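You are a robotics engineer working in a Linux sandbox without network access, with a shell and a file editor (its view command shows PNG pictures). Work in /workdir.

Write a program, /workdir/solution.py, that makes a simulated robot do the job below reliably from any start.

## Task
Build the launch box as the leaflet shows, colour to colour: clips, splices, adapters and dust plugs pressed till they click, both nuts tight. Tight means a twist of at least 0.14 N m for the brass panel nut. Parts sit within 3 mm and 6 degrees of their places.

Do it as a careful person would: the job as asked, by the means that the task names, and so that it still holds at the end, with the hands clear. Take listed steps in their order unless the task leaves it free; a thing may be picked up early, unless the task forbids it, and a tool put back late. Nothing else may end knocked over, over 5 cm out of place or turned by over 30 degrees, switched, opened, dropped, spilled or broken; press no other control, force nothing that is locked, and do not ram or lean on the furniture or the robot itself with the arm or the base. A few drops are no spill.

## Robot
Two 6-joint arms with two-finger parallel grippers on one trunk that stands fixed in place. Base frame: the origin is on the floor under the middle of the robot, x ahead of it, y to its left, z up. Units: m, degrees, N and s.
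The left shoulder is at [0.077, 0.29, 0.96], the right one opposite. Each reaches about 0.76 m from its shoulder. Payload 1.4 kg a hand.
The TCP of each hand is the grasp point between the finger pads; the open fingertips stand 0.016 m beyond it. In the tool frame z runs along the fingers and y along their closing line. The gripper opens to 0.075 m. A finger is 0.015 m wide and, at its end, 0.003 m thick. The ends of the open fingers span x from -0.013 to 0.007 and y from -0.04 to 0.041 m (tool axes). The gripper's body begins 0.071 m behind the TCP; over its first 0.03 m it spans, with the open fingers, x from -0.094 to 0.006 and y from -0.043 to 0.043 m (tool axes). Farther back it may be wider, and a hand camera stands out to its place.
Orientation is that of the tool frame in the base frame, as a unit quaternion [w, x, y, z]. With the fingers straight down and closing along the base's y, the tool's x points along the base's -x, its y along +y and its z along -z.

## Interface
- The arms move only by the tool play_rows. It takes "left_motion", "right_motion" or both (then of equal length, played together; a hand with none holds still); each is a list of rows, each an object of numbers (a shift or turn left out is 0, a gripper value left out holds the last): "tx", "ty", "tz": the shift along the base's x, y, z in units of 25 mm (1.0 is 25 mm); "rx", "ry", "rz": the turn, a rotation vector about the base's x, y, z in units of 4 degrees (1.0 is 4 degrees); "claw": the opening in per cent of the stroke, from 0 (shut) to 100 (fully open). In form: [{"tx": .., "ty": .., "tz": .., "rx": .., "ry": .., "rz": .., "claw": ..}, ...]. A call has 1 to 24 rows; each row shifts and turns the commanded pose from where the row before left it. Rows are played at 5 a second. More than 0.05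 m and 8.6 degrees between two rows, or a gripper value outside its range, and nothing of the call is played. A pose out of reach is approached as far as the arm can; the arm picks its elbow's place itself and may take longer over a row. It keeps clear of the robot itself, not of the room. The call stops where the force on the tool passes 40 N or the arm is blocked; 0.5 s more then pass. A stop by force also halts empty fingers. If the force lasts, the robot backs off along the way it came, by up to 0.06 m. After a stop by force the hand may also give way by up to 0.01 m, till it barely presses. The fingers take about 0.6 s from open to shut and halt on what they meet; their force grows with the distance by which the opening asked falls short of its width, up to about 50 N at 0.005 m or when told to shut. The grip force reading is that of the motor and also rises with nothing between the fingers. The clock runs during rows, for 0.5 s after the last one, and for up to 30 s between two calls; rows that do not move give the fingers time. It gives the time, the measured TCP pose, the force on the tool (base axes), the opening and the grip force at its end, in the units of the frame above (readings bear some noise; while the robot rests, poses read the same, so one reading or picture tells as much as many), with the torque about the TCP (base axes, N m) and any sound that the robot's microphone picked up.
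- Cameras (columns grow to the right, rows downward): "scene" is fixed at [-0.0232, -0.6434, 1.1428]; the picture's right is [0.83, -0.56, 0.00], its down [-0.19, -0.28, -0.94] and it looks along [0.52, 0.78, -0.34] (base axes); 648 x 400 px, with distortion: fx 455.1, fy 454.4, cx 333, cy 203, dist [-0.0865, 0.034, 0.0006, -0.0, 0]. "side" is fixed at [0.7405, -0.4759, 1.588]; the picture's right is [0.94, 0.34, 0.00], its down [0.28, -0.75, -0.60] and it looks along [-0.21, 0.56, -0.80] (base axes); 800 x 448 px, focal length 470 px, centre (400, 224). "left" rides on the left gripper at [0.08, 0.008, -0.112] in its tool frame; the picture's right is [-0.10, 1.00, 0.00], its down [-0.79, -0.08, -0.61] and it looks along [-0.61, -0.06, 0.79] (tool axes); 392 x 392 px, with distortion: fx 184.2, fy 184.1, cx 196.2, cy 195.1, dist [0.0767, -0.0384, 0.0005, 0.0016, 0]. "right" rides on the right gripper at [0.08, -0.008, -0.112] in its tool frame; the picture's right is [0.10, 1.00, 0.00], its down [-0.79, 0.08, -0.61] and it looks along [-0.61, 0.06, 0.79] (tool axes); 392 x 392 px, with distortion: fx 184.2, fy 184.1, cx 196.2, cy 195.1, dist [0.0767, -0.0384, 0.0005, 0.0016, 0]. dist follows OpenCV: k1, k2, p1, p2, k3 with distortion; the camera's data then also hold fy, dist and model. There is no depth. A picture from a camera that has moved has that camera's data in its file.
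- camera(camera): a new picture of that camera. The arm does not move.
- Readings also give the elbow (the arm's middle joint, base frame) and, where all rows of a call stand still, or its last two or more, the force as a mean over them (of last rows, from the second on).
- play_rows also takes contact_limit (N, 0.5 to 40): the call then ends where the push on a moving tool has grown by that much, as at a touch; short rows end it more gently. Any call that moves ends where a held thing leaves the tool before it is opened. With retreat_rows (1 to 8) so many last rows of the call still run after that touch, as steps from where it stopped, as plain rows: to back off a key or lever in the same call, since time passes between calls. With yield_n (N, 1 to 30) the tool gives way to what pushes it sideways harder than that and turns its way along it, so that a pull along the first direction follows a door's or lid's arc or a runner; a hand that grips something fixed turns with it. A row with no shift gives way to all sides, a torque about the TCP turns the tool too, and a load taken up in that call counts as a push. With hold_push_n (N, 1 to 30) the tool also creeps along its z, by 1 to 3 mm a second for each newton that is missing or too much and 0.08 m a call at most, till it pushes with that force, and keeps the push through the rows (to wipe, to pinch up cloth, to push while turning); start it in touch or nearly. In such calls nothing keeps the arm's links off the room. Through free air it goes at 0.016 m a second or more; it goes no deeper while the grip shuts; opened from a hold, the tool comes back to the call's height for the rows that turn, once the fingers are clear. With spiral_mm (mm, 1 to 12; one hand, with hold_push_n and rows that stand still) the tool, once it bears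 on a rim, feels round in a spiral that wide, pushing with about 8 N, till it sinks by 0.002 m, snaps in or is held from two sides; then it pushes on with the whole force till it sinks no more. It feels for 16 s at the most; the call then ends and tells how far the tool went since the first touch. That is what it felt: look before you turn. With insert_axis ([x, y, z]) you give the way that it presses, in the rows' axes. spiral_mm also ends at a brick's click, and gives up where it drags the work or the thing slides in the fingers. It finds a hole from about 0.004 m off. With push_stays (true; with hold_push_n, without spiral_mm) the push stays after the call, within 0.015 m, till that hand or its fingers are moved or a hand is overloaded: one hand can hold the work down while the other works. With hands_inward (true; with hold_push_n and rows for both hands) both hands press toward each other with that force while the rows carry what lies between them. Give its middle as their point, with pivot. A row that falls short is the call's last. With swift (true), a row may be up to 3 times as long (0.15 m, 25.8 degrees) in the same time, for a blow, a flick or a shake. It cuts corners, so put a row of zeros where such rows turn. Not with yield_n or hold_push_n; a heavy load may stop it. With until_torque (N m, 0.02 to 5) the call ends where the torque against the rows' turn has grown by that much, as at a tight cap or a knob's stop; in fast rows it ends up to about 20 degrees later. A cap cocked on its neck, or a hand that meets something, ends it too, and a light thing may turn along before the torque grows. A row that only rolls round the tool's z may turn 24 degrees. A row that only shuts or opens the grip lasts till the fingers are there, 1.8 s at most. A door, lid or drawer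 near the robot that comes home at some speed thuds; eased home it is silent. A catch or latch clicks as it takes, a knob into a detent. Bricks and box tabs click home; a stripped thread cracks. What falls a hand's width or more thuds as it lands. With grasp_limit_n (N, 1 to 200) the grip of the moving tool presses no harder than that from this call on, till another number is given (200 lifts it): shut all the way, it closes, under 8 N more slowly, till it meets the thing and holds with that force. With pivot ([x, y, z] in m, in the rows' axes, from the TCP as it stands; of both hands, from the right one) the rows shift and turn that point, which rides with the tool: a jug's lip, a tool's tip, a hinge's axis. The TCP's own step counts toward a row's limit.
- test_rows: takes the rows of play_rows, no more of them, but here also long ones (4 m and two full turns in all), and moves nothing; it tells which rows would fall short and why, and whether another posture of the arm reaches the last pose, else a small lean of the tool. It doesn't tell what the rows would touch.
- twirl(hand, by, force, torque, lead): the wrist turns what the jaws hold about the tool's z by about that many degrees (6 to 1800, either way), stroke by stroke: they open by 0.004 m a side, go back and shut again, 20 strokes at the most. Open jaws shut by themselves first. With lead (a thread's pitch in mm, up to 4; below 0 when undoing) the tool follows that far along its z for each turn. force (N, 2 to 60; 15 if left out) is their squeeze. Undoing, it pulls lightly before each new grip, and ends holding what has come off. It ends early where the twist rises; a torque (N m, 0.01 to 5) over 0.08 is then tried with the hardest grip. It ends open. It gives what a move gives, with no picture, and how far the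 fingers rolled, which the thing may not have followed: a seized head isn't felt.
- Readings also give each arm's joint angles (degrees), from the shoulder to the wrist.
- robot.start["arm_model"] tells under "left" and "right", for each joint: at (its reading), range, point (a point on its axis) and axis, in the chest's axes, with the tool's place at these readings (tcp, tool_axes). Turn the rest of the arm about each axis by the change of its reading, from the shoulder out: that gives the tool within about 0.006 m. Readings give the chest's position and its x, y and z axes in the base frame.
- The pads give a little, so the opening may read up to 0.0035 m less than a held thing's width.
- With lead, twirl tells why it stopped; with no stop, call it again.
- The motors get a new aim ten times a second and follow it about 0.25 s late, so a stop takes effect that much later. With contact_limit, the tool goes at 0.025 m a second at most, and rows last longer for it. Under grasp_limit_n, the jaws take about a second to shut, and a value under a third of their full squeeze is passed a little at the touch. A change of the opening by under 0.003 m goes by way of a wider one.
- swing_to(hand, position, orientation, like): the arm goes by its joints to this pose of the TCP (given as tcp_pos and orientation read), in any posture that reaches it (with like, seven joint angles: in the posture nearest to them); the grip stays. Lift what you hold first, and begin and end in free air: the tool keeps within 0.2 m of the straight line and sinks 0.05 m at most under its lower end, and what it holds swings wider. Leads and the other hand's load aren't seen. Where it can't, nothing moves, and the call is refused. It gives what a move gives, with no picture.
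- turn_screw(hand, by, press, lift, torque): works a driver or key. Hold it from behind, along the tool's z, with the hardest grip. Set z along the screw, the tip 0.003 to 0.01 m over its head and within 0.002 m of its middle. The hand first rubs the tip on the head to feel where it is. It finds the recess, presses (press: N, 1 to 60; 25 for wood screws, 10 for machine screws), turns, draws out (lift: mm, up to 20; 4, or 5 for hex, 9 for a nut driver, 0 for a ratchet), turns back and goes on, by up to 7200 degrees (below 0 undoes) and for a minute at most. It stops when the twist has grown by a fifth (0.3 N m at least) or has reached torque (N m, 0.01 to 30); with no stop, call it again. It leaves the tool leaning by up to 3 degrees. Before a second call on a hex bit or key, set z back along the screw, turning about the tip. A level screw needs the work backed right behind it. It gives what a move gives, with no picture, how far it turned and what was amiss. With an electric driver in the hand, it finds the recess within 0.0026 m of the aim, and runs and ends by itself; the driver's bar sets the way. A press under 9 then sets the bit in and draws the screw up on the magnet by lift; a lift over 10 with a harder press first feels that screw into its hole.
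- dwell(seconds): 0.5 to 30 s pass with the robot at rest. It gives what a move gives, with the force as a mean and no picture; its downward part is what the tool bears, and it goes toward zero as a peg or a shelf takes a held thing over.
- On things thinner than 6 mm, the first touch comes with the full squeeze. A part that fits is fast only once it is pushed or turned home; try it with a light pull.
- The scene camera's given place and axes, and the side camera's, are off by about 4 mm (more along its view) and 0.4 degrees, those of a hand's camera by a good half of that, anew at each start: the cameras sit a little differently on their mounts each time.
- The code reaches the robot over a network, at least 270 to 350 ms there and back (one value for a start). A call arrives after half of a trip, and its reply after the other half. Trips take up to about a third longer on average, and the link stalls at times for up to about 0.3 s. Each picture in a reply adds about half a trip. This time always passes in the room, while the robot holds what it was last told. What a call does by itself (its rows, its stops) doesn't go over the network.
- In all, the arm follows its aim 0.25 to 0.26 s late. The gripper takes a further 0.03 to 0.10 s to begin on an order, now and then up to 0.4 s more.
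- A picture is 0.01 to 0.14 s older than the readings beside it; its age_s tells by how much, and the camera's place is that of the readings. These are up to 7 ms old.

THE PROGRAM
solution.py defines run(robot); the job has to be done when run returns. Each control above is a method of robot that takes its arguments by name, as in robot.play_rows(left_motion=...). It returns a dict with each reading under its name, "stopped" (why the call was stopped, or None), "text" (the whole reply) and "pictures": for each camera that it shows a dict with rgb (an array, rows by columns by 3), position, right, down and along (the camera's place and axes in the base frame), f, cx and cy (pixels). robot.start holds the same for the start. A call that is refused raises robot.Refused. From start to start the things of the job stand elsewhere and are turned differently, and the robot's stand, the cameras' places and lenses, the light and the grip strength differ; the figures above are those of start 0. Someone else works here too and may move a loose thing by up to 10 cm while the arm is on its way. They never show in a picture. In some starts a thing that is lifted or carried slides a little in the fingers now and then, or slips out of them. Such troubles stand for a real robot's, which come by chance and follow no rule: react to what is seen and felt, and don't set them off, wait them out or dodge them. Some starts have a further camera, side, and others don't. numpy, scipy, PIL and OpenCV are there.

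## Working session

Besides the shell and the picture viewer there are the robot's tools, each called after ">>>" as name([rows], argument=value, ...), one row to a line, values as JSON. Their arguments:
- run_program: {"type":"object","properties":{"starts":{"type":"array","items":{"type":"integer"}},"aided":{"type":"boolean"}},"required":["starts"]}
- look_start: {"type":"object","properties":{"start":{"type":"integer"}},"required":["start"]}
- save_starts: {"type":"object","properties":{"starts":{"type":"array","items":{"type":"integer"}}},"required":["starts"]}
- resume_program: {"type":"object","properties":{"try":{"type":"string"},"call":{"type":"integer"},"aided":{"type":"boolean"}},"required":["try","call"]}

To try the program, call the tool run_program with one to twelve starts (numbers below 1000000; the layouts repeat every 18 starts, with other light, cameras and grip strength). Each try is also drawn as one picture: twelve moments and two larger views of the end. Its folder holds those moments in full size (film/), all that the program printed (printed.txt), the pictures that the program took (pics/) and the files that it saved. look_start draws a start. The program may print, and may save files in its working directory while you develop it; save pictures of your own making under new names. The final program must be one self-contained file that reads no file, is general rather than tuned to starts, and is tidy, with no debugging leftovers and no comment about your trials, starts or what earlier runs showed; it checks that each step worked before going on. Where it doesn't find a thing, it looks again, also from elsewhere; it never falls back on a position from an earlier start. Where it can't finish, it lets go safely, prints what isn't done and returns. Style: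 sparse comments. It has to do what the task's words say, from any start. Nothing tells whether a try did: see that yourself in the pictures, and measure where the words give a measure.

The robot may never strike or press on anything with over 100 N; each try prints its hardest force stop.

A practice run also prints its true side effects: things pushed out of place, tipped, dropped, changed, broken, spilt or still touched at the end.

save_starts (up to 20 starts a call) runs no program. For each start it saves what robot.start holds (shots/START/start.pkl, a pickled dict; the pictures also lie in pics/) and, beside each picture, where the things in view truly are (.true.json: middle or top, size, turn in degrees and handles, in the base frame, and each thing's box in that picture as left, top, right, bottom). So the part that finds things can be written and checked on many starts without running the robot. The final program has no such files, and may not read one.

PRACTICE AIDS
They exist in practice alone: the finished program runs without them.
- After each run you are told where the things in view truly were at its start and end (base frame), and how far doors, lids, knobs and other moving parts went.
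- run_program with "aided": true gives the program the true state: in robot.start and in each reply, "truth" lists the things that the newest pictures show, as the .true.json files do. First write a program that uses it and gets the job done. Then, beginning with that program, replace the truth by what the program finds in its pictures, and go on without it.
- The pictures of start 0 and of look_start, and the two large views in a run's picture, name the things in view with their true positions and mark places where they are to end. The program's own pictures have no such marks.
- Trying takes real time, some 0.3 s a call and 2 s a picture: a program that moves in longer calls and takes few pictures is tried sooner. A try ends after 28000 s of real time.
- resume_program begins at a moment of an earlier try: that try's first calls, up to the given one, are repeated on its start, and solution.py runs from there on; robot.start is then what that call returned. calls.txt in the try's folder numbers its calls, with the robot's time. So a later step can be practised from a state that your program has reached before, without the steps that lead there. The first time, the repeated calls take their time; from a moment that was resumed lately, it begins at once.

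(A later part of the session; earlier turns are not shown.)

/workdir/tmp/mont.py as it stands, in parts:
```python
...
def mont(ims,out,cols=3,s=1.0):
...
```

>>> run_program(starts=[200,201,202,203,204,205,206,207,208,209,210,211], aided=false)

```text
start 200: the program ran to its end; ended at 2130 s after 1283 calls; force stops 0; side effects: none; picture: runs/037_start200/film.png
truly, at the start (base frame, m): launch case middle [0.551, 0.071, 0.769], turned 2.0 degrees; yellow launch spool middle [0.404, 0.229, 0.753], turned 57.0 degrees; orange launch spool middle [0.39, 0.122, 0.753], turned 104.0 degrees; port panel middle [0.535, 0.314, 0.754], turned -94.0 degrees; hub clip middle [0.395, 0.039, 0.746], turned -119.0 degrees; hub clip middle [0.325, 0.112, 0.746], turned -178.0 degrees; mechanical splice middle [0.429, -0.042, 0.743], turned -83.0 degrees; mechanical splice middle [0.535, -0.051, 0.743], turned -159.0 degrees; brass panel nut middle [0.615, -0.097, 0.749], turned 140.0 degrees; brass panel nut middle [0.407, -0.187, 0.749], turned -49.0 degrees; blue panel adapter middle [0.392, -0.318, 0.753], turned 72.0 degrees; blue dust plug middle [0.637, -0.215, 0.75], turned -139.0 degrees; green panel adapter middle [0.505, -0.396, 0.753], turned 102.0 degrees; green dust plug middle [0.428, -0.139, 0.75], turned 100.0 degrees; beige panel adapter middle [0.365, -0.243, 0.753], turned 136.0 degrees; beige dust plug middle [0.395, -0.365, 0.75], turned 57.0 degrees
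truly, at the end (base frame, m): launch case middle [0.389, 0.463, 0.769], turned 90.0 degrees; yellow launch spool middle [0.365, 0.417, 0.757], turned 7.0 degrees; orange launch spool middle [0.365, 0.51, 0.757], turned 144.0 degrees; port panel middle [0.388, 0.463, 0.804], turned 90.0 degrees; hub clip middle [0.365, 0.509, 0.777], turned 109.0 degrees; hub clip middle [0.365, 0.417, 0.777], turned 144.0 degrees; mechanical splice middle [0.425, 0.427, 0.76], turned 91.0 degrees; mechanical splice middle [0.425, 0.499, 0.76], turned -90.0 degrees; brass panel nut middle [0.403, 0.551, 0.802], turned -5.0 degrees; brass panel nut middle [0.403, 0.375, 0.802], turned 149.0 degrees; blue panel adapter middle [0.427, 0.409, 0.794], turned 90.0 degrees; blue dust plug middle [0.427, 0.409, 0.81], turned 90.0 degrees; green panel adapter middle [0.427, 0.445, 0.794], turned 90.0 degrees; green dust plug middle [0.427, 0.445, 0.81], turned 92.0 degrees; beige panel adapter middle [0.426, 0.481, 0.794], turned 90.0 degrees; beige dust plug middle [0.426, 0.481, 0.81], turned 90.0 degrees

start 201: the program ran to its end; ended at 2192 s after 1441 calls; force stops 0; side effects: none; picture: runs/037_start201/film.png
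truly, at the start (base frame, m): launch case middle [0.562, 0.094, 0.769], turned -8.0 degrees; yellow launch spool middle [0.336, 0.335, 0.753], turned 124.0 degrees; orange launch spool middle [0.425, 0.232, 0.753], turned 128.0 degrees; port panel middle [0.579, 0.399, 0.754], turned -66.0 degrees; hub clip middle [0.585, -0.029, 0.746], turned 170.0 degrees; hub clip middle [0.343, 0.261, 0.746], turned 174.0 degrees; mechanical splice middle [0.56, -0.343, 0.743], turned 131.0 degrees; mechanical splice middle [0.626, -0.041, 0.743], turned 123.0 degrees; brass panel nut middle [0.393, 0.094, 0.749], turned -73.0 degrees; brass panel nut middle [0.403, -0.323, 0.749], turned 6.0 degrees; blue panel adapter middle [0.406, -0.225, 0.753], turned -90.0 degrees; blue dust plug middle [0.354, -0.186, 0.75], turned -177.0 degrees; green panel adapter middle [0.337, -0.125, 0.753], turned 77.0 degrees; green dust plug middle [0.437, -0.01, 0.75], turned 157.0 degrees; beige panel adapter middle [0.572, -0.12, 0.753], turned 78.0 degrees; beige dust plug middle [0.684, -0.201, 0.75], turned 123.0 degrees
truly, at the end (base frame, m): launch case middle [0.393, 0.505, 0.769], turned 99.0 degrees; yellow launch spool middle [0.376, 0.456, 0.757], turned 73.0 degrees; orange launch spool middle [0.362, 0.547, 0.757], turned 110.0 degrees; port panel middle [0.392, 0.505, 0.804], turned 99.0 degrees; hub clip middle [0.362, 0.546, 0.777], turned -85.0 degrees; mechanical splice middle [0.422, 0.546, 0.76], turned -81.0 degrees; mechanical splice middle [0.434, 0.475, 0.76], turned -80.0 degrees; brass panel nut middle [0.42, 0.42, 0.802], turned 8.0 degrees; brass panel nut middle [0.393, 0.594, 0.802], turned 89.0 degrees; blue panel adapter middle [0.438, 0.458, 0.794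], turned -80.0 degrees; blue dust plug middle [0.438, 0.458, 0.81], turned -81.0 degrees; green panel adapter middle [0.432, 0.494, 0.794], turned -81.0 degrees; green dust plug middle [0.432, 0.494, 0.81], turned -81.0 degrees; beige panel adapter middle [0.426, 0.529, 0.794], turned 98.0 degrees; beige dust plug middle [0.426, 0.529, 0.81], turned -80.0 degrees; teal panel adapter middle [0.421, 0.565, 0.794], turned 99.0 degrees

start 202: the program ran to its end; ended at 2049 s after 1298 calls; force stops 0; side effects: none; picture: runs/037_start202/film.png
truly, at the start (base frame, m): launch case middle [0.533, 0.165, 0.769], turned 64.0 degrees; yellow launch spool middle [0.41, 0.503, 0.753], turned -47.0 degrees; orange launch spool middle [0.388, 0.345, 0.753], turned -89.0 degrees; port panel middle [0.581, 0.413, 0.754], turned -159.0 degrees; hub clip middle [0.35, 0.426, 0.746], turned 37.0 degrees; hub clip middle [0.37, -0.058, 0.746], turned 74.0 degrees; mechanical splice middle [0.363, 0.257, 0.743], turned 145.0 degrees; mechanical splice middle [0.436, -0.042, 0.743], turned -73.0 degrees; brass panel nut middle [0.394, -0.005, 0.749], turned -80.0 degrees; brass panel nut middle [0.651, -0.174, 0.749], turned -45.0 degrees; blue panel adapter middle [0.431, -0.207, 0.753], turned -176.0 degrees; blue dust plug middle [0.345, 0.003, 0.75], turned 23.0 degrees; green panel adapter middle [0.439, -0.164, 0.753], turned -172.0 degrees; green dust plug middle [0.689, -0.178, 0.75], turned -97.0 degrees; beige panel adapter middle [0.503, -0.209, 0.753], turned 62.0 degrees; beige dust plug middle [0.551, -0.063, 0.757], turned 100.0 degrees
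truly, at the end (base frame, m): launch case middle [0.447, 0.252, 0.769], turned 109.0 degrees; yellow launch spool middle [0.439, 0.201, 0.757], turned -93.0 degrees; orange launch spool middle [0.409, 0.288, 0.757], turned -46.0 degrees; port panel middle [0.447, 0.251, 0.804], turned 109.0 degrees; hub clip middle [0.409, 0.287, 0.777], turned 122.0 degrees; mechanical splice middle [0.492, 0.229, 0.76], turned 108.0 degrees; mechanical splice middle [0.469, 0.297, 0.76], turned -70.0 degrees; brass panel nut middle [0.488, 0.173, 0.802], turned -73.0 degrees; brass panel nut middle [0.431, 0.339, 0.802], turned 10.0 degrees; blue panel adapter middle [0.501, 0.213, 0.794], turned -70.0 degrees; blue dust plug middle [0.501, 0.213, 0.81], turned -71.0 degrees; green panel adapter middle [0.489, 0.247, 0.794], turned -70.0 degrees; green dust plug middle [0.489, 0.247, 0.81], turned -71.0 degrees; beige panel adapter middle [0.477, 0.281, 0.794], turned 108.0 degrees; beige dust plug middle [0.477, 0.281, 0.81], turned 109.0 degrees; teal panel adapter middle [0.466, 0.315, 0.794], turned 109.0 degrees

start 203: the program ran to its end; ended at 2130 s after 1358 calls; force stops 0; side effects: none; picture: runs/037_start203/film.png
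truly, at the start (base frame, m): launch case middle [0.546, 0.114, 0.769], turned -89.0 degrees; yellow launch spool middle [0.397, 0.496, 0.753], turned -15.0 degrees; orange launch spool middle [0.396, 0.193, 0.753], turned -174.0 degrees; port panel middle [0.577, 0.442, 0.754], turned -139.0 degrees; hub clip middle [0.368, -0.023, 0.746], turned 45.0 degrees; hub clip middle [0.406, 0.267, 0.746], turned -17.0 degrees; mechanical splice middle [0.492, -0.155, 0.743], turned -85.0 degrees; mechanical splice middle [0.654, 0.294, 0.743], turned -112.0 degrees; brass panel nut middle [0.396, -0.272, 0.749], turned 100.0 degrees; brass panel nut middle [0.657, -0.241, 0.749], turned -27.0 degrees; blue panel adapter middle [0.656, -0.041, 0.753], turned 132.0 degrees; blue dust plug middle [0.443, -0.198, 0.75], turned -178.0 degrees; green panel adapter middle [0.469, -0.044, 0.753], turned 18.0 degrees; green dust plug middle [0.392, -0.064, 0.75], turned 75.0 degrees; beige panel adapter middle [0.462, -0.086, 0.753], turned 160.0 degrees; beige dust plug middle [0.642, -0.14, 0.75], turned 150.0 degrees
truly, at the end (base frame, m): launch case middle [0.448, 0.216, 0.769], turned -103.0 degrees; yellow launch spool middle [0.482, 0.255, 0.757], turned -1.0 degrees; orange launch spool middle [0.462, 0.165, 0.757], turned 54.0 degrees; port panel middle [0.448, 0.216, 0.804], turned -103.0 degrees; hub clip middle [0.461, 0.165, 0.777], turned 78.0 degrees; hub clip middle [0.482, 0.255, 0.777], turned -9.0 degrees; mechanical splice middle [0.405, 0.189, 0.76], turned -103.0 degrees; mechanical splice middle [0.421, 0.259, 0.76], turned -103.0 degrees; brass panel nut middle [0.455, 0.305, 0.802], turned -114.0 degrees; brass panel nut middle [0.414, 0.133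, 0.802], turned 143.0 degrees; blue panel adapter middle [0.424, 0.277, 0.794], turned -103.0 degrees; blue dust plug middle [0.424, 0.277, 0.81], turned -102.0 degrees; green panel adapter middle [0.416, 0.242, 0.794], turned 77.0 degrees; green dust plug middle [0.416, 0.242, 0.81], turned -102.0 degrees; beige panel adapter middle [0.407, 0.207, 0.794], turned 76.0 degrees; beige dust plug middle [0.407, 0.207, 0.81], turned 77.0 degrees
Trying again: the left arm stopped: stopped in row 1 (left hand): the held thing left the tool; the commanded pose is now the measured one.

start 204: the program ran to its end; ended at 2434 s after 1536 calls; force stops 0; side effects: none; picture: runs/037_start204/film.png
truly, at the start (base frame, m): launch case middle [0.545, 0.181, 0.769], turned -86.0 degrees; yellow launch spool middle [0.436, 0.499, 0.753], turned -42.0 degrees; orange launch spool middle [0.448, 0.339, 0.753], turned -12.0 degrees; port panel middle [0.611, 0.435, 0.754], turned 67.0 degrees; hub clip middle [0.685, 0.11, 0.746], turned -69.0 degrees; hub clip middle [0.417, 0.207, 0.746], turned 55.0 degrees; mechanical splice middle [0.695, 0.184, 0.743], turned -67.0 degrees; mechanical splice middle [0.446, -0.02, 0.756], turned 1.0 degrees; brass panel nut middle [0.487, -0.242, 0.749], turned 100.0 degrees; brass panel nut middle [0.406, -0.211, 0.749], turned 87.0 degrees; blue panel adapter middle [0.696, -0.118, 0.753], turned -169.0 degrees; blue dust plug middle [0.385, -0.119, 0.75], turned 8.0 degrees; green panel adapter middle [0.377, 0.266, 0.753], turned 35.0 degrees; green dust plug middle [0.618, -0.115, 0.75], turned -58.0 degrees; beige panel adapter middle [0.464, 0.024, 0.746], turned 17.0 degrees; beige dust plug middle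 [0.373, 0.211, 0.75], turned 61.0 degrees
truly, at the end (base frame, m): launch case middle [0.43, 0.438, 0.769], turned 89.0 degrees; yellow launch spool middle [0.406, 0.392, 0.757], turned 75.0 degrees; orange launch spool middle [0.407, 0.484, 0.757], turned 101.0 degrees; port panel middle [0.43, 0.438, 0.804], turned 89.0 degrees; hub clip middle [0.407, 0.484, 0.777], turned 13.0 degrees; hub clip middle [0.405, 0.392, 0.777], turned -13.0 degrees; mechanical splice middle [0.465, 0.401, 0.76], turned -92.0 degrees; mechanical splice middle [0.467, 0.473, 0.76], turned 89.0 degrees; brass panel nut middle [0.446, 0.525, 0.802], turned -132.0 degrees; brass panel nut middle [0.442, 0.349, 0.802], turned -138.0 degrees; blue panel adapter middle [0.467, 0.383, 0.794], turned 89.0 degrees; blue dust plug middle [0.467, 0.383, 0.81], turned -92.0 degrees; green panel adapter middle [0.468, 0.419, 0.794], turned 88.0 degrees; green dust plug middle [0.468, 0.419, 0.81], turned 89.0 degrees; beige panel adapter middle [0.468, 0.455, 0.794], turned 89.0 degrees; beige dust plug middle [0.468, 0.455, 0.81], turned 88.0 degrees
Trying again: the nut has slipped out.
Trying again: the right arm stopped: stopped in row 1 (right hand): the held thing left the tool; the commanded pose is now the measured one.
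Trying again: the fingers have missed the nut.
Trying again: the adapter is not where it was.

start 205: the program ran to its end; ended at 2052 s after 1362 calls; force stops 0; side effects: none; picture: runs/037_start205/film.png
truly, at the start (base frame, m): launch case middle [0.502, 0.205, 0.769], turned -89.0 degrees; yellow launch spool middle [0.43, 0.647, 0.753], turned -122.0 degrees; orange launch spool middle [0.361, 0.471, 0.753], turned -97.0 degrees; port panel middle [0.551, 0.442, 0.754], turned -5.0 degrees; hub clip middle [0.363, 0.256, 0.746], turned 40.0 degrees; hub clip middle [0.664, 0.217, 0.746], turned 31.0 degrees; mechanical splice middle [0.665, 0.222, 0.756], turned 119.0 degrees; mechanical splice middle [0.596, -0.039, 0.743], turned 151.0 degrees; brass panel nut middle [0.4, -0.072, 0.749], turned -35.0 degrees; brass panel nut middle [0.407, -0.172, 0.749], turned -106.0 degrees; blue panel adapter middle [0.369, -0.024, 0.753], turned -95.0 degrees; blue dust plug middle [0.684, 0.073, 0.75], turned 165.0 degrees; green panel adapter middle [0.368, 0.065, 0.753], turned -82.0 degrees; green dust plug middle [0.507, 0.057, 0.75], turned 160.0 degrees; beige panel adapter middle [0.613, -0.105, 0.753], turned 135.0 degrees; beige dust plug middle [0.61, 0.331, 0.75], turned -160.0 degrees
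truly, at the end (base frame, m): launch case middle [0.467, 0.25, 0.769], turned -77.0 degrees; orange launch spool middle [0.501, 0.211, 0.757], turned 125.0 degrees; port panel middle [0.467, 0.251, 0.804], turned -77.0 degrees; hub clip middle [0.48, 0.301, 0.777], turned 5.0 degrees; hub clip middle [0.5, 0.211, 0.777], turned -19.0 degrees; mechanical splice middle [0.424, 0.278, 0.76], turned 103.0 degrees; mechanical splice middle [0.439, 0.208, 0.76], turned 102.0 degrees; brass panel nut middle [0.434, 0.333, 0.802], turned -2.0 degrees; brass panel nut middle [0.472, 0.162, 0.802], turned 67.0 degrees; blue panel adapter middle [0.419, 0.295, 0.794], turned 102.0 degrees; blue dust plug middle [0.419, 0.295, 0.81], turned -77.0 degrees; green panel adapter middle [0.426, 0.26, 0.794], turned -77.0 degrees; green dust plug middle [0.426, 0.26, 0.81], turned 103.0 degrees; beige panel adapter middle [0.434, 0.225, 0.794], turned 103.0 degrees; beige dust plug middle [0.434, 0.225, 0.81], turned 103.0 degrees; teal panel adapter middle [0.442, 0.19, 0.794], turned 103.0 degrees
Trying again: the spool is not where it was.

start 206: the program ran to its end; ended at 1964 s after 1224 calls; force stops 0; side effects: none; picture: runs/037_start206/film.png
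truly, at the start (base frame, m): launch case middle [0.539, 0.146, 0.769], turned 172.0 degrees; yellow launch spool middle [0.422, 0.287, 0.753], turned -55.0 degrees; orange launch spool middle [0.341, 0.411, 0.753], turned 0.0 degrees; port panel middle [0.509, 0.422, 0.754], turned -178.0 degrees; hub clip middle [0.336, -0.033, 0.746], turned -28.0 degrees; hub clip middle [0.456, -0.004, 0.746], turned 0.0 degrees; mechanical splice middle [0.344, 0.132, 0.743], turned 33.0 degrees; mechanical splice middle [0.448, -0.264, 0.743], turned -165.0 degrees; brass panel nut middle [0.358, -0.103, 0.749], turned 173.0 degrees; brass panel nut middle [0.596, -0.162, 0.749], turned -102.0 degrees; blue panel adapter middle [0.38, 0.214, 0.753], turned -138.0 degrees; blue dust plug middle [0.381, -0.034, 0.75], turned 67.0 degrees; green panel adapter middle [0.566, 0.009, 0.753], turned -170.0 degrees; green dust plug middle [0.298, -0.094, 0.75], turned -167.0 degrees; beige panel adapter middle [0.634, -0.094, 0.753], turned 116.0 degrees; beige dust plug middle [0.493, 0.006, 0.75], turned 69.0 degrees
truly, at the end (base frame, m): launch case middle [0.484, 0.205, 0.769], turned -103.0 degrees; yellow launch spool middle [0.518, 0.245, 0.757], turned 160.0 degrees; orange launch spool middle [0.498, 0.155, 0.757], turned -33.0 degrees; port panel middle [0.484, 0.205, 0.804], turned -103.0 degrees; hub clip middle [0.518, 0.244, 0.777], turned 9.0 degrees; hub clip middle [0.497, 0.155, 0.777], turned -142.0 degrees; mechanical splice middle [0.457, 0.248, 0.76], turned -103.0 degrees; mechanical splice middle [0.441, 0.177, 0.76], turned -103.0 degrees; brass panel nut middle [0.451, 0.122, 0.802], turned -153.0 degrees; brass panel nut middle [0.49, 0.294,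 0.802], turned 62.0 degrees; blue panel adapter middle [0.459, 0.266, 0.794], turned -103.0 degrees; blue dust plug middle [0.459, 0.266, 0.81], turned -103.0 degrees; green panel adapter middle [0.451, 0.231, 0.794], turned -103.0 degrees; green dust plug middle [0.451, 0.231, 0.81], turned -103.0 degrees; beige panel adapter middle [0.443, 0.196, 0.794], turned 77.0 degrees; beige dust plug middle [0.443, 0.196, 0.81], turned -104.0 degrees
Trying again: the nut is not where it was.

start 207: the program ran to its end; ended at 2009 s after 1372 calls; force stops 0; side effects: none; picture: runs/037_start207/film.png
truly, at the start (base frame, m): launch case middle [0.552, 0.17, 0.769], turned -91.0 degrees; yellow launch spool middle [0.514, 0.467, 0.753], turned -14.0 degrees; orange launch spool middle [0.414, 0.471, 0.753], turned -16.0 degrees; port panel middle [0.742, 0.483, 0.754], turned -91.0 degrees; hub clip middle [0.639, 0.336, 0.746], turned 86.0 degrees; hub clip middle [0.701, 0.243, 0.746], turned 23.0 degrees; mechanical splice middle [0.697, 0.271, 0.743], turned -36.0 degrees; mechanical splice middle [0.451, 0.23, 0.743], turned -103.0 degrees; brass panel nut middle [0.415, -0.066, 0.749], turned -17.0 degrees; brass panel nut middle [0.468, 0.005, 0.749], turned -102.0 degrees; blue panel adapter middle [0.398, -0.017, 0.753], turned 25.0 degrees; blue dust plug middle [0.658, 0.128, 0.75], turned -91.0 degrees; green panel adapter middle [0.397, -0.18, 0.753], turned -52.0 degrees; green dust plug middle [0.731, -0.085, 0.75], turned -109.0 degrees; beige panel adapter middle [0.671, -0.117, 0.753], turned -170.0 degrees; beige dust plug middle [0.727, 0.005, 0.75], turned 53.0 degrees
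truly, at the end (base frame, m): launch case middle [0.46, 0.301, 0.769], turned -92.0 degrees; yellow launch spool middle [0.486, 0.346, 0.757], turned -10.0 degrees; orange launch spool middle [0.483, 0.254, 0.757], turned -110.0 degrees; port panel middle [0.459, 0.3, 0.804], turned -92.0 degrees; hub clip middle [0.485, 0.346, 0.777], turned 86.0 degrees; hub clip middle [0.482, 0.254, 0.777], turned 123.0 degrees; mechanical splice middle [0.423, 0.266, 0.76], turned -92.0 degrees; mechanical splice middle [0.425, 0.338, 0.76], turned -92.0 degrees; brass panel nut middle [0.443, 0.214, 0.802], turned -9.0 degrees; brass panel nut middle [0.449, 0.389, 0.802], turned -56.0 degrees; blue panel adapter middle [0.423, 0.356, 0.794], turned 88.0 degrees; blue dust plug middle [0.423, 0.356, 0.81], turned -93.0 degrees; green panel adapter middle [0.422, 0.32, 0.794], turned -92.0 degrees; green dust plug middle [0.422, 0.32, 0.81], turned -92.0 degrees; beige panel adapter middle [0.421, 0.284, 0.794], turned 88.0 degrees; beige dust plug middle [0.421, 0.284, 0.81], turned 88.0 degrees
Trying again: the left arm stopped: stopped in row 4 (left hand): the held thing left the tool; the commanded pose is now the measured one.

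start 208: the program ran to its end; ended at 2043 s after 1326 calls; force stops 0; side effects: none; picture: runs/037_start208/film.png
truly, at the start (base frame, m): launch case middle [0.493, 0.204, 0.769], turned 91.0 degrees; yellow launch spool middle [0.429, 0.589, 0.753], turned 175.0 degrees; orange launch spool middle [0.374, 0.364, 0.753], turned -128.0 degrees; port panel middle [0.558, 0.411, 0.754], turned -3.0 degrees; hub clip middle [0.305, 0.307, 0.746], turned -1.0 degrees; hub clip middle [0.376, 0.221, 0.746], turned -62.0 degrees; mechanical splice middle [0.434, -0.064, 0.743], turned 128.0 degrees; mechanical splice middle [0.603, 0.213, 0.743], turned 140.0 degrees; brass panel nut middle [0.331, 0.059, 0.749], turned 21.0 degrees; brass panel nut middle [0.358, 0.274, 0.749], turned 28.0 degrees; blue panel adapter middle [0.628, -0.011, 0.753], turned 164.0 degrees; blue dust plug middle [0.501, -0.018, 0.757], turned -85.0 degrees; green panel adapter middle [0.529, -0.21, 0.753], turned -180.0 degrees; green dust plug middle [0.53, -0.138, 0.75], turned -104.0 degrees; beige panel adapter middle [0.597, 0.067, 0.753], turned -168.0 degrees; beige dust plug middle [0.459, -0.149, 0.75], turned -142.0 degrees
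truly, at the end (base frame, m): launch case middle [0.491, 0.226, 0.769], turned -93.0 degrees; yellow launch spool middle [0.518, 0.271, 0.757], turned -132.0 degrees; orange launch spool middle [0.513, 0.179, 0.757], turned 105.0 degrees; port panel middle [0.491, 0.226, 0.804], turned -94.0 degrees; hub clip middle [0.518, 0.271, 0.777], turned 69.0 degrees; hub clip middle [0.512, 0.179, 0.777], turned -44.0 degrees; mechanical splice middle [0.457, 0.264, 0.76], turned 87.0 degrees; brass panel nut middle [0.472, 0.139, 0.802], turned 121.0 degrees; brass panel nut middle [0.482, 0.315, 0.802], turned 106.0 degrees; blue panel adapter middle [0.456, 0.282, 0.794], turned -93.0 degrees; blue dust plug middle [0.456, 0.282, 0.81], turned -94.0 degrees; green panel adapter middle [0.454, 0.246, 0.794], turned 86.0 degrees; green dust plug middle [0.454, 0.246, 0.81], turned 86.0 degrees; beige panel adapter middle [0.452, 0.21, 0.794], turned 86.0 degrees; beige dust plug middle [0.452, 0.21, 0.81], turned 85.0 degrees; teal panel adapter middle [0.449, 0.174, 0.794], turned 87.0 degrees

start 209: the program ran to its end; ended at 2259 s after 1452 calls; force stops 0; side effects: none; picture: runs/037_start209/film.png
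truly, at the start (base frame, m): launch case middle [0.555, 0.11, 0.769], turned -90.0 degrees; yellow launch spool middle [0.445, 0.325, 0.753], turned 44.0 degrees; orange launch spool middle [0.458, 0.443, 0.753], turned -75.0 degrees; port panel middle [0.604, 0.369, 0.754], turned 92.0 degrees; hub clip middle [0.451, -0.103, 0.746], turned -180.0 degrees; hub clip middle [0.71, 0.063, 0.746], turned -91.0 degrees; mechanical splice middle [0.416, 0.238, 0.743], turned 2.0 degrees; mechanical splice middle [0.445, 0.103, 0.743], turned 133.0 degrees; brass panel nut middle [0.4, 0.14, 0.749], turned -2.0 degrees; brass panel nut middle [0.478, -0.251, 0.749], turned -60.0 degrees; blue panel adapter middle [0.682, -0.08, 0.753], turned 31.0 degrees; blue dust plug middle [0.368, -0.166, 0.75], turned 40.0 degrees; green panel adapter middle [0.689, 0.115, 0.753], turned 119.0 degrees; green dust plug middle [0.699, -0.124, 0.75], turned -5.0 degrees; beige panel adapter middle [0.467, -0.193, 0.753], turned -19.0 degrees; beige dust plug middle [0.434, -0.042, 0.75], turned 4.0 degrees
truly, at the end (base frame, m): launch case middle [0.459, 0.278, 0.769], turned 88.0 degrees; yellow launch spool middle [0.434, 0.233, 0.757], turned -148.0 degrees; orange launch spool middle [0.437, 0.325, 0.757], turned 128.0 degrees; port panel middle [0.459, 0.278, 0.804], turned 89.0 degrees; hub clip middle [0.434, 0.233, 0.777], turned -170.0 degrees; hub clip middle [0.437, 0.325, 0.777], turned 67.0 degrees; mechanical splice middle [0.494, 0.241, 0.76], turned -92.0 degrees; mechanical splice middle [0.496, 0.313, 0.76], turned -92.0 degrees; brass panel nut middle [0.47, 0.189, 0.802], turned 93.0 degrees; brass panel nut middle [0.476, 0.365, 0.802], turned 110.0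 degrees; blue panel adapter middle [0.496, 0.223, 0.794], turned 89.0 degrees; blue dust plug middle [0.496, 0.223, 0.81], turned 89.0 degrees; green panel adapter middle [0.497, 0.259, 0.794], turned 89.0 degrees; green dust plug middle [0.497, 0.259, 0.81], turned -91.0 degrees; beige panel adapter middle [0.498, 0.295, 0.794], turned -91.0 degrees; beige dust plug middle [0.498, 0.295, 0.81], turned 89.0 degrees
Trying again: the splice sits badly in the fingers.

start 210: the program ran to its end; ended at 2417 s after 1538 calls; force stops 0; side effects: none; picture: runs/037_start210/film.png
truly, at the start (base frame, m): launch case middle [0.543, -0.053, 0.769], turned -88.0 degrees; yellow launch spool middle [0.466, 0.258, 0.753], turned 67.0 degrees; orange launch spool middle [0.424, 0.153, 0.753], turned 1.0 degrees; port panel middle [0.631, 0.211, 0.754], turned -93.0 degrees; hub clip middle [0.434, -0.196, 0.746], turned 129.0 degrees; hub clip middle [0.656, -0.102, 0.746], turned -20.0 degrees; mechanical splice middle [0.413, -0.03, 0.743], turned -43.0 degrees; mechanical splice middle [0.638, -0.221, 0.743], turned -17.0 degrees; brass panel nut middle [0.526, -0.423, 0.749], turned -49.0 degrees; brass panel nut middle [0.39, -0.401, 0.749], turned -115.0 degrees; blue panel adapter middle [0.392, -0.314, 0.753], turned 48.0 degrees; blue dust plug middle [0.558, -0.21, 0.757], turned -172.0 degrees; green panel adapter middle [0.626, -0.295, 0.753], turned 11.0 degrees; green dust plug middle [0.448, -0.388, 0.75], turned -169.0 degrees; beige panel adapter middle [0.456, -0.271, 0.753], turned 38.0 degrees; beige dust plug middle [0.441, -0.329, 0.75], turned -41.0 degrees
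truly, at the end (base frame, m): launch case middle [0.465, 0.43, 0.769], turned -75.0 degrees; orange launch spool middle [0.5, 0.392, 0.757], turned -4.0 degrees; port panel middle [0.465, 0.429, 0.804], turned -75.0 degrees; hub clip middle [0.476, 0.48, 0.777], turned -68.0 degrees; hub clip middle [0.5, 0.391, 0.777], turned -67.0 degrees; mechanical splice middle [0.42, 0.455, 0.76], turned 105.0 degrees; mechanical splice middle [0.439, 0.385, 0.76], turned 105.0 degrees; brass panel nut middle [0.474, 0.341, 0.802], turned 96.0 degrees; brass panel nut middle [0.428, 0.511, 0.802], turned 17.0 degrees; blue panel adapter middle [0.414, 0.472, 0.794], turned 104.0 degrees; blue dust plug middle [0.414, 0.472, 0.81], turned 106.0 degrees; green panel adapter middle [0.423, 0.437, 0.794], turned -75.0 degrees; green dust plug middle [0.423, 0.437, 0.81], turned -75.0 degrees; beige panel adapter middle [0.432, 0.402, 0.794], turned -76.0 degrees; beige dust plug middle [0.432, 0.402, 0.81], turned -74.0 degrees; teal panel adapter middle [0.442, 0.368, 0.794], turned -75.0 degrees
Trying again: the splice sits badly in the fingers.
Trying again: the nut is not where it was.
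Trying again: the left arm stopped: stopped in row 4 (left hand): the held thing left the tool; the commanded pose is now the measured one.
Trying again: the left arm stopped: stopped in row 1 (left hand): the held thing left the tool; the commanded pose is now the measured one.

start 211: the program ran to its end; ended at 2336 s after 1460 calls; force stops 0; side effects: none; picture: runs/037_start211/film.png
truly, at the start (base frame, m): launch case middle [0.571, 0.042, 0.769], turned 69.0 degrees; yellow launch spool middle [0.411, 0.316, 0.753], turned 31.0 degrees; orange launch spool middle [0.355, 0.145, 0.753], turned -29.0 degrees; port panel middle [0.616, 0.367, 0.754], turned 119.0 degrees; hub clip middle [0.434, -0.064, 0.746], turned -174.0 degrees; hub clip middle [0.339, 0.247, 0.746], turned 76.0 degrees; mechanical splice middle [0.533, -0.112, 0.743], turned 48.0 degrees; mechanical splice middle [0.642, -0.18, 0.743], turned -44.0 degrees; brass panel nut middle [0.335, -0.173, 0.749], turned 19.0 degrees; brass panel nut middle [0.433, -0.121, 0.749], turned -175.0 degrees; blue panel adapter middle [0.515, -0.157, 0.759], turned 92.0 degrees; blue dust plug middle [0.47, -0.361, 0.75], turned 147.0 degrees; green panel adapter middle [0.375, -0.344, 0.753], turned -73.0 degrees; green dust plug middle [0.347, -0.21, 0.75], turned -105.0 degrees; beige panel adapter middle [0.645, -0.244, 0.753], turned -149.0 degrees; beige dust plug middle [0.381, -0.172, 0.75], turned 114.0 degrees
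truly, at the end (base frame, m): launch case middle [0.416, 0.484, 0.769], turned 103.0 degrees; yellow launch spool middle [0.403, 0.434, 0.757], turned -5.0 degrees; orange launch spool middle [0.382, 0.524, 0.757], turned -36.0 degrees; port panel middle [0.416, 0.483, 0.804], turned 103.0 degrees; hub clip middle [0.382, 0.523, 0.777], turned 102.0 degrees; hub clip middle [0.403, 0.433, 0.777], turned 18.0 degrees; mechanical splice middle [0.459, 0.457, 0.76], turned 102.0 degrees; mechanical splice middle [0.443, 0.527, 0.76], turned 103.0 degrees; brass panel nut middle [0.409, 0.572, 0.802], turned -49.0 degrees; brass panel nut middle [0.449, 0.401, 0.802], turned 61.0 degrees; blue panel adapter middle [0.465, 0.44, 0.794], turned -77.0 degrees; blue dust plug middle [0.465, 0.44, 0.81], turned -75.0 degrees; green panel adapter middle [0.457, 0.475, 0.794], turned 105.0 degrees; green dust plug middle [0.457, 0.475, 0.81], turned -76.0 degrees; beige panel adapter middle [0.449, 0.51, 0.794], turned -77.0 degrees; beige dust plug middle [0.449, 0.51, 0.81], turned -77.0 degrees
Trying again: the splice sits badly in the fingers.
```

```bash
cd /workdir; ls runs/037_start200 runs/037_start200/film; ls runs/037_start200/pics | head -5; ls runs/037_start200/pics | tail -5;  ls runs/037_start200/pics | wc -l; tail -12 runs/037_start200/calls.txt; cat runs/037_start2*/printed.txt | sort | uniq -c; cat tmp/mont.py
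```

```text
runs/037_start200:
calls.txt
film
film.png
pics
printed.txt
solution.py

runs/037_start200/film:
00_0s.png
01_56s.png
02_107s.png
03_210s.png
04_326s.png
05_506s.png
06_729s.png
07_906s.png
08_1119s.png
09_1454s.png
10_1797s.png
11_2130s.png
000_left.json
000_left.png
000_right.json
000_right.png
000_scene.json
987_left.png
989_left.json
989_left.png
999_left.json
999_left.png
658
1272 2112.8 s swing_to
1273 2114.0 s swing_to
1274 2115.0 s swing_to
1275 2116.1 s swing_to
1276 2117.2 s swing_to
1277 2117.6 s camera
1278 2120.8 s play_rows
1279 2121.9 s swing_to
1280 2123.5 s play_rows
1281 2125.2 s play_rows
1282 2128.1 s play_rows
1283 2129.6 s play_rows
      1 Trying again: the adapter is not where it was.
      1 Trying again: the fingers have missed the nut.
      2 Trying again: the left arm stopped: stopped in row 1 (left hand): the held thing left the tool; the commanded pose is now the measured one.
      2 Trying again: the left arm stopped: stopped in row 4 (left hand): the held thing left the tool; the commanded pose is now the measured one.
      1 Trying again: the nut has slipped out.
      2 Trying again: the nut is not where it was.
      1 Trying again: the right arm stopped: stopped in row 1 (right hand): the held thing left the tool; the commanded pose is now the measured one.
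      3 Trying again: the splice sits badly in the fingers.
      1 Trying again: the spool is not where it was.
import cv2,numpy as np,sys
def mont(ims,out,cols=3,s=1.0):
    ims=[cv2.imread(i) if isinstance(i,str) else i for i in ims]
    ims=[cv2.resize(i,None,fx=s,fy=s,interpolation=cv2.INTER_CUBIC) for i in ims]
    h=max(i.shape[0] for i in ims); w=max(i.shape[1] for i in ims)
    rows=(len(ims)+cols-1)//cols
    g=np.zeros((rows*h,cols*w,3),np.uint8)
    for k,i in enumerate(ims):
        g[k//cols*h:k//cols*h+i.shape[0],k%cols*w:k%cols*w+i.shape[1]]=i
    cv2.imwrite(out,g)
if __name__=='__main__':
    mont(sys.argv[4:],sys.argv[1],int(sys.argv[2]),float(sys.argv[3]))
```

View /workdir/runs/037_start200/film.png

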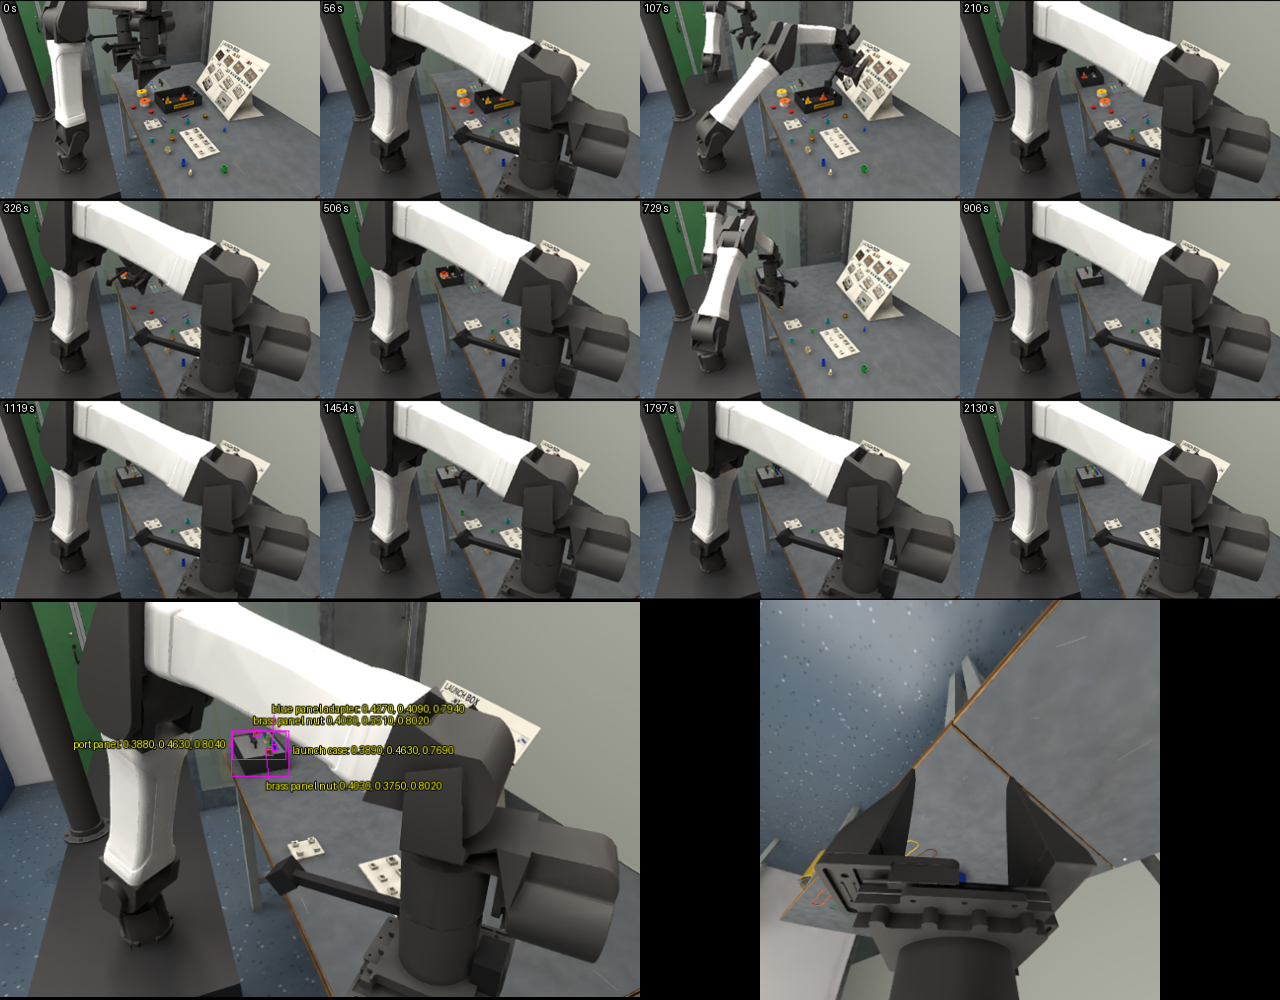

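```bash
cd /workdir/tmp; cat > t97.py <<'E'
import sys,glob,re,json,cv2,numpy as np
from mont import mont
def pics(d): return sorted(glob.glob(d+'/pics/*_left.png'),key=lambda f:int(f.split('/')[-1].split('_')[0]))
def lab(im,t): im=im.copy(); cv2.putText(im,t,(3,14),0,.5,(255,255,255),1); return im
last=[]; inside=[]
for d in sorted(glob.glob('/workdir/runs/%s_*'%sys.argv[1])):
    P=pics(d); last.append(lab(cv2.imread(P[-1])[:300],d[-3:]+' '+P[-1].split('/')[-1]))
    best=None
    for f in P:
        im=cv2.imread(f); h=cv2.cvtColor(im,cv2.COLOR_BGR2HSV)
        red=((h[...,0]<4)|(h[...,0]>172))&(h[...,1]>130)&(h[...,2]>50)
        pur=(h[...,0]>120)&(h[...,0]<145)&(h[...,1]>70)&(h[...,2]>40)
        if red.sum()>400 and pur.sum()>60: best=f
    inside.append(lab(cv2.imread(best)[:300],d[-3:]+' '+best.split('/')[-1]))
mont(last,'a.png',4); mont(inside,'b.png',4)
E
python3 t97.py 037
```

```text
(no output)
```

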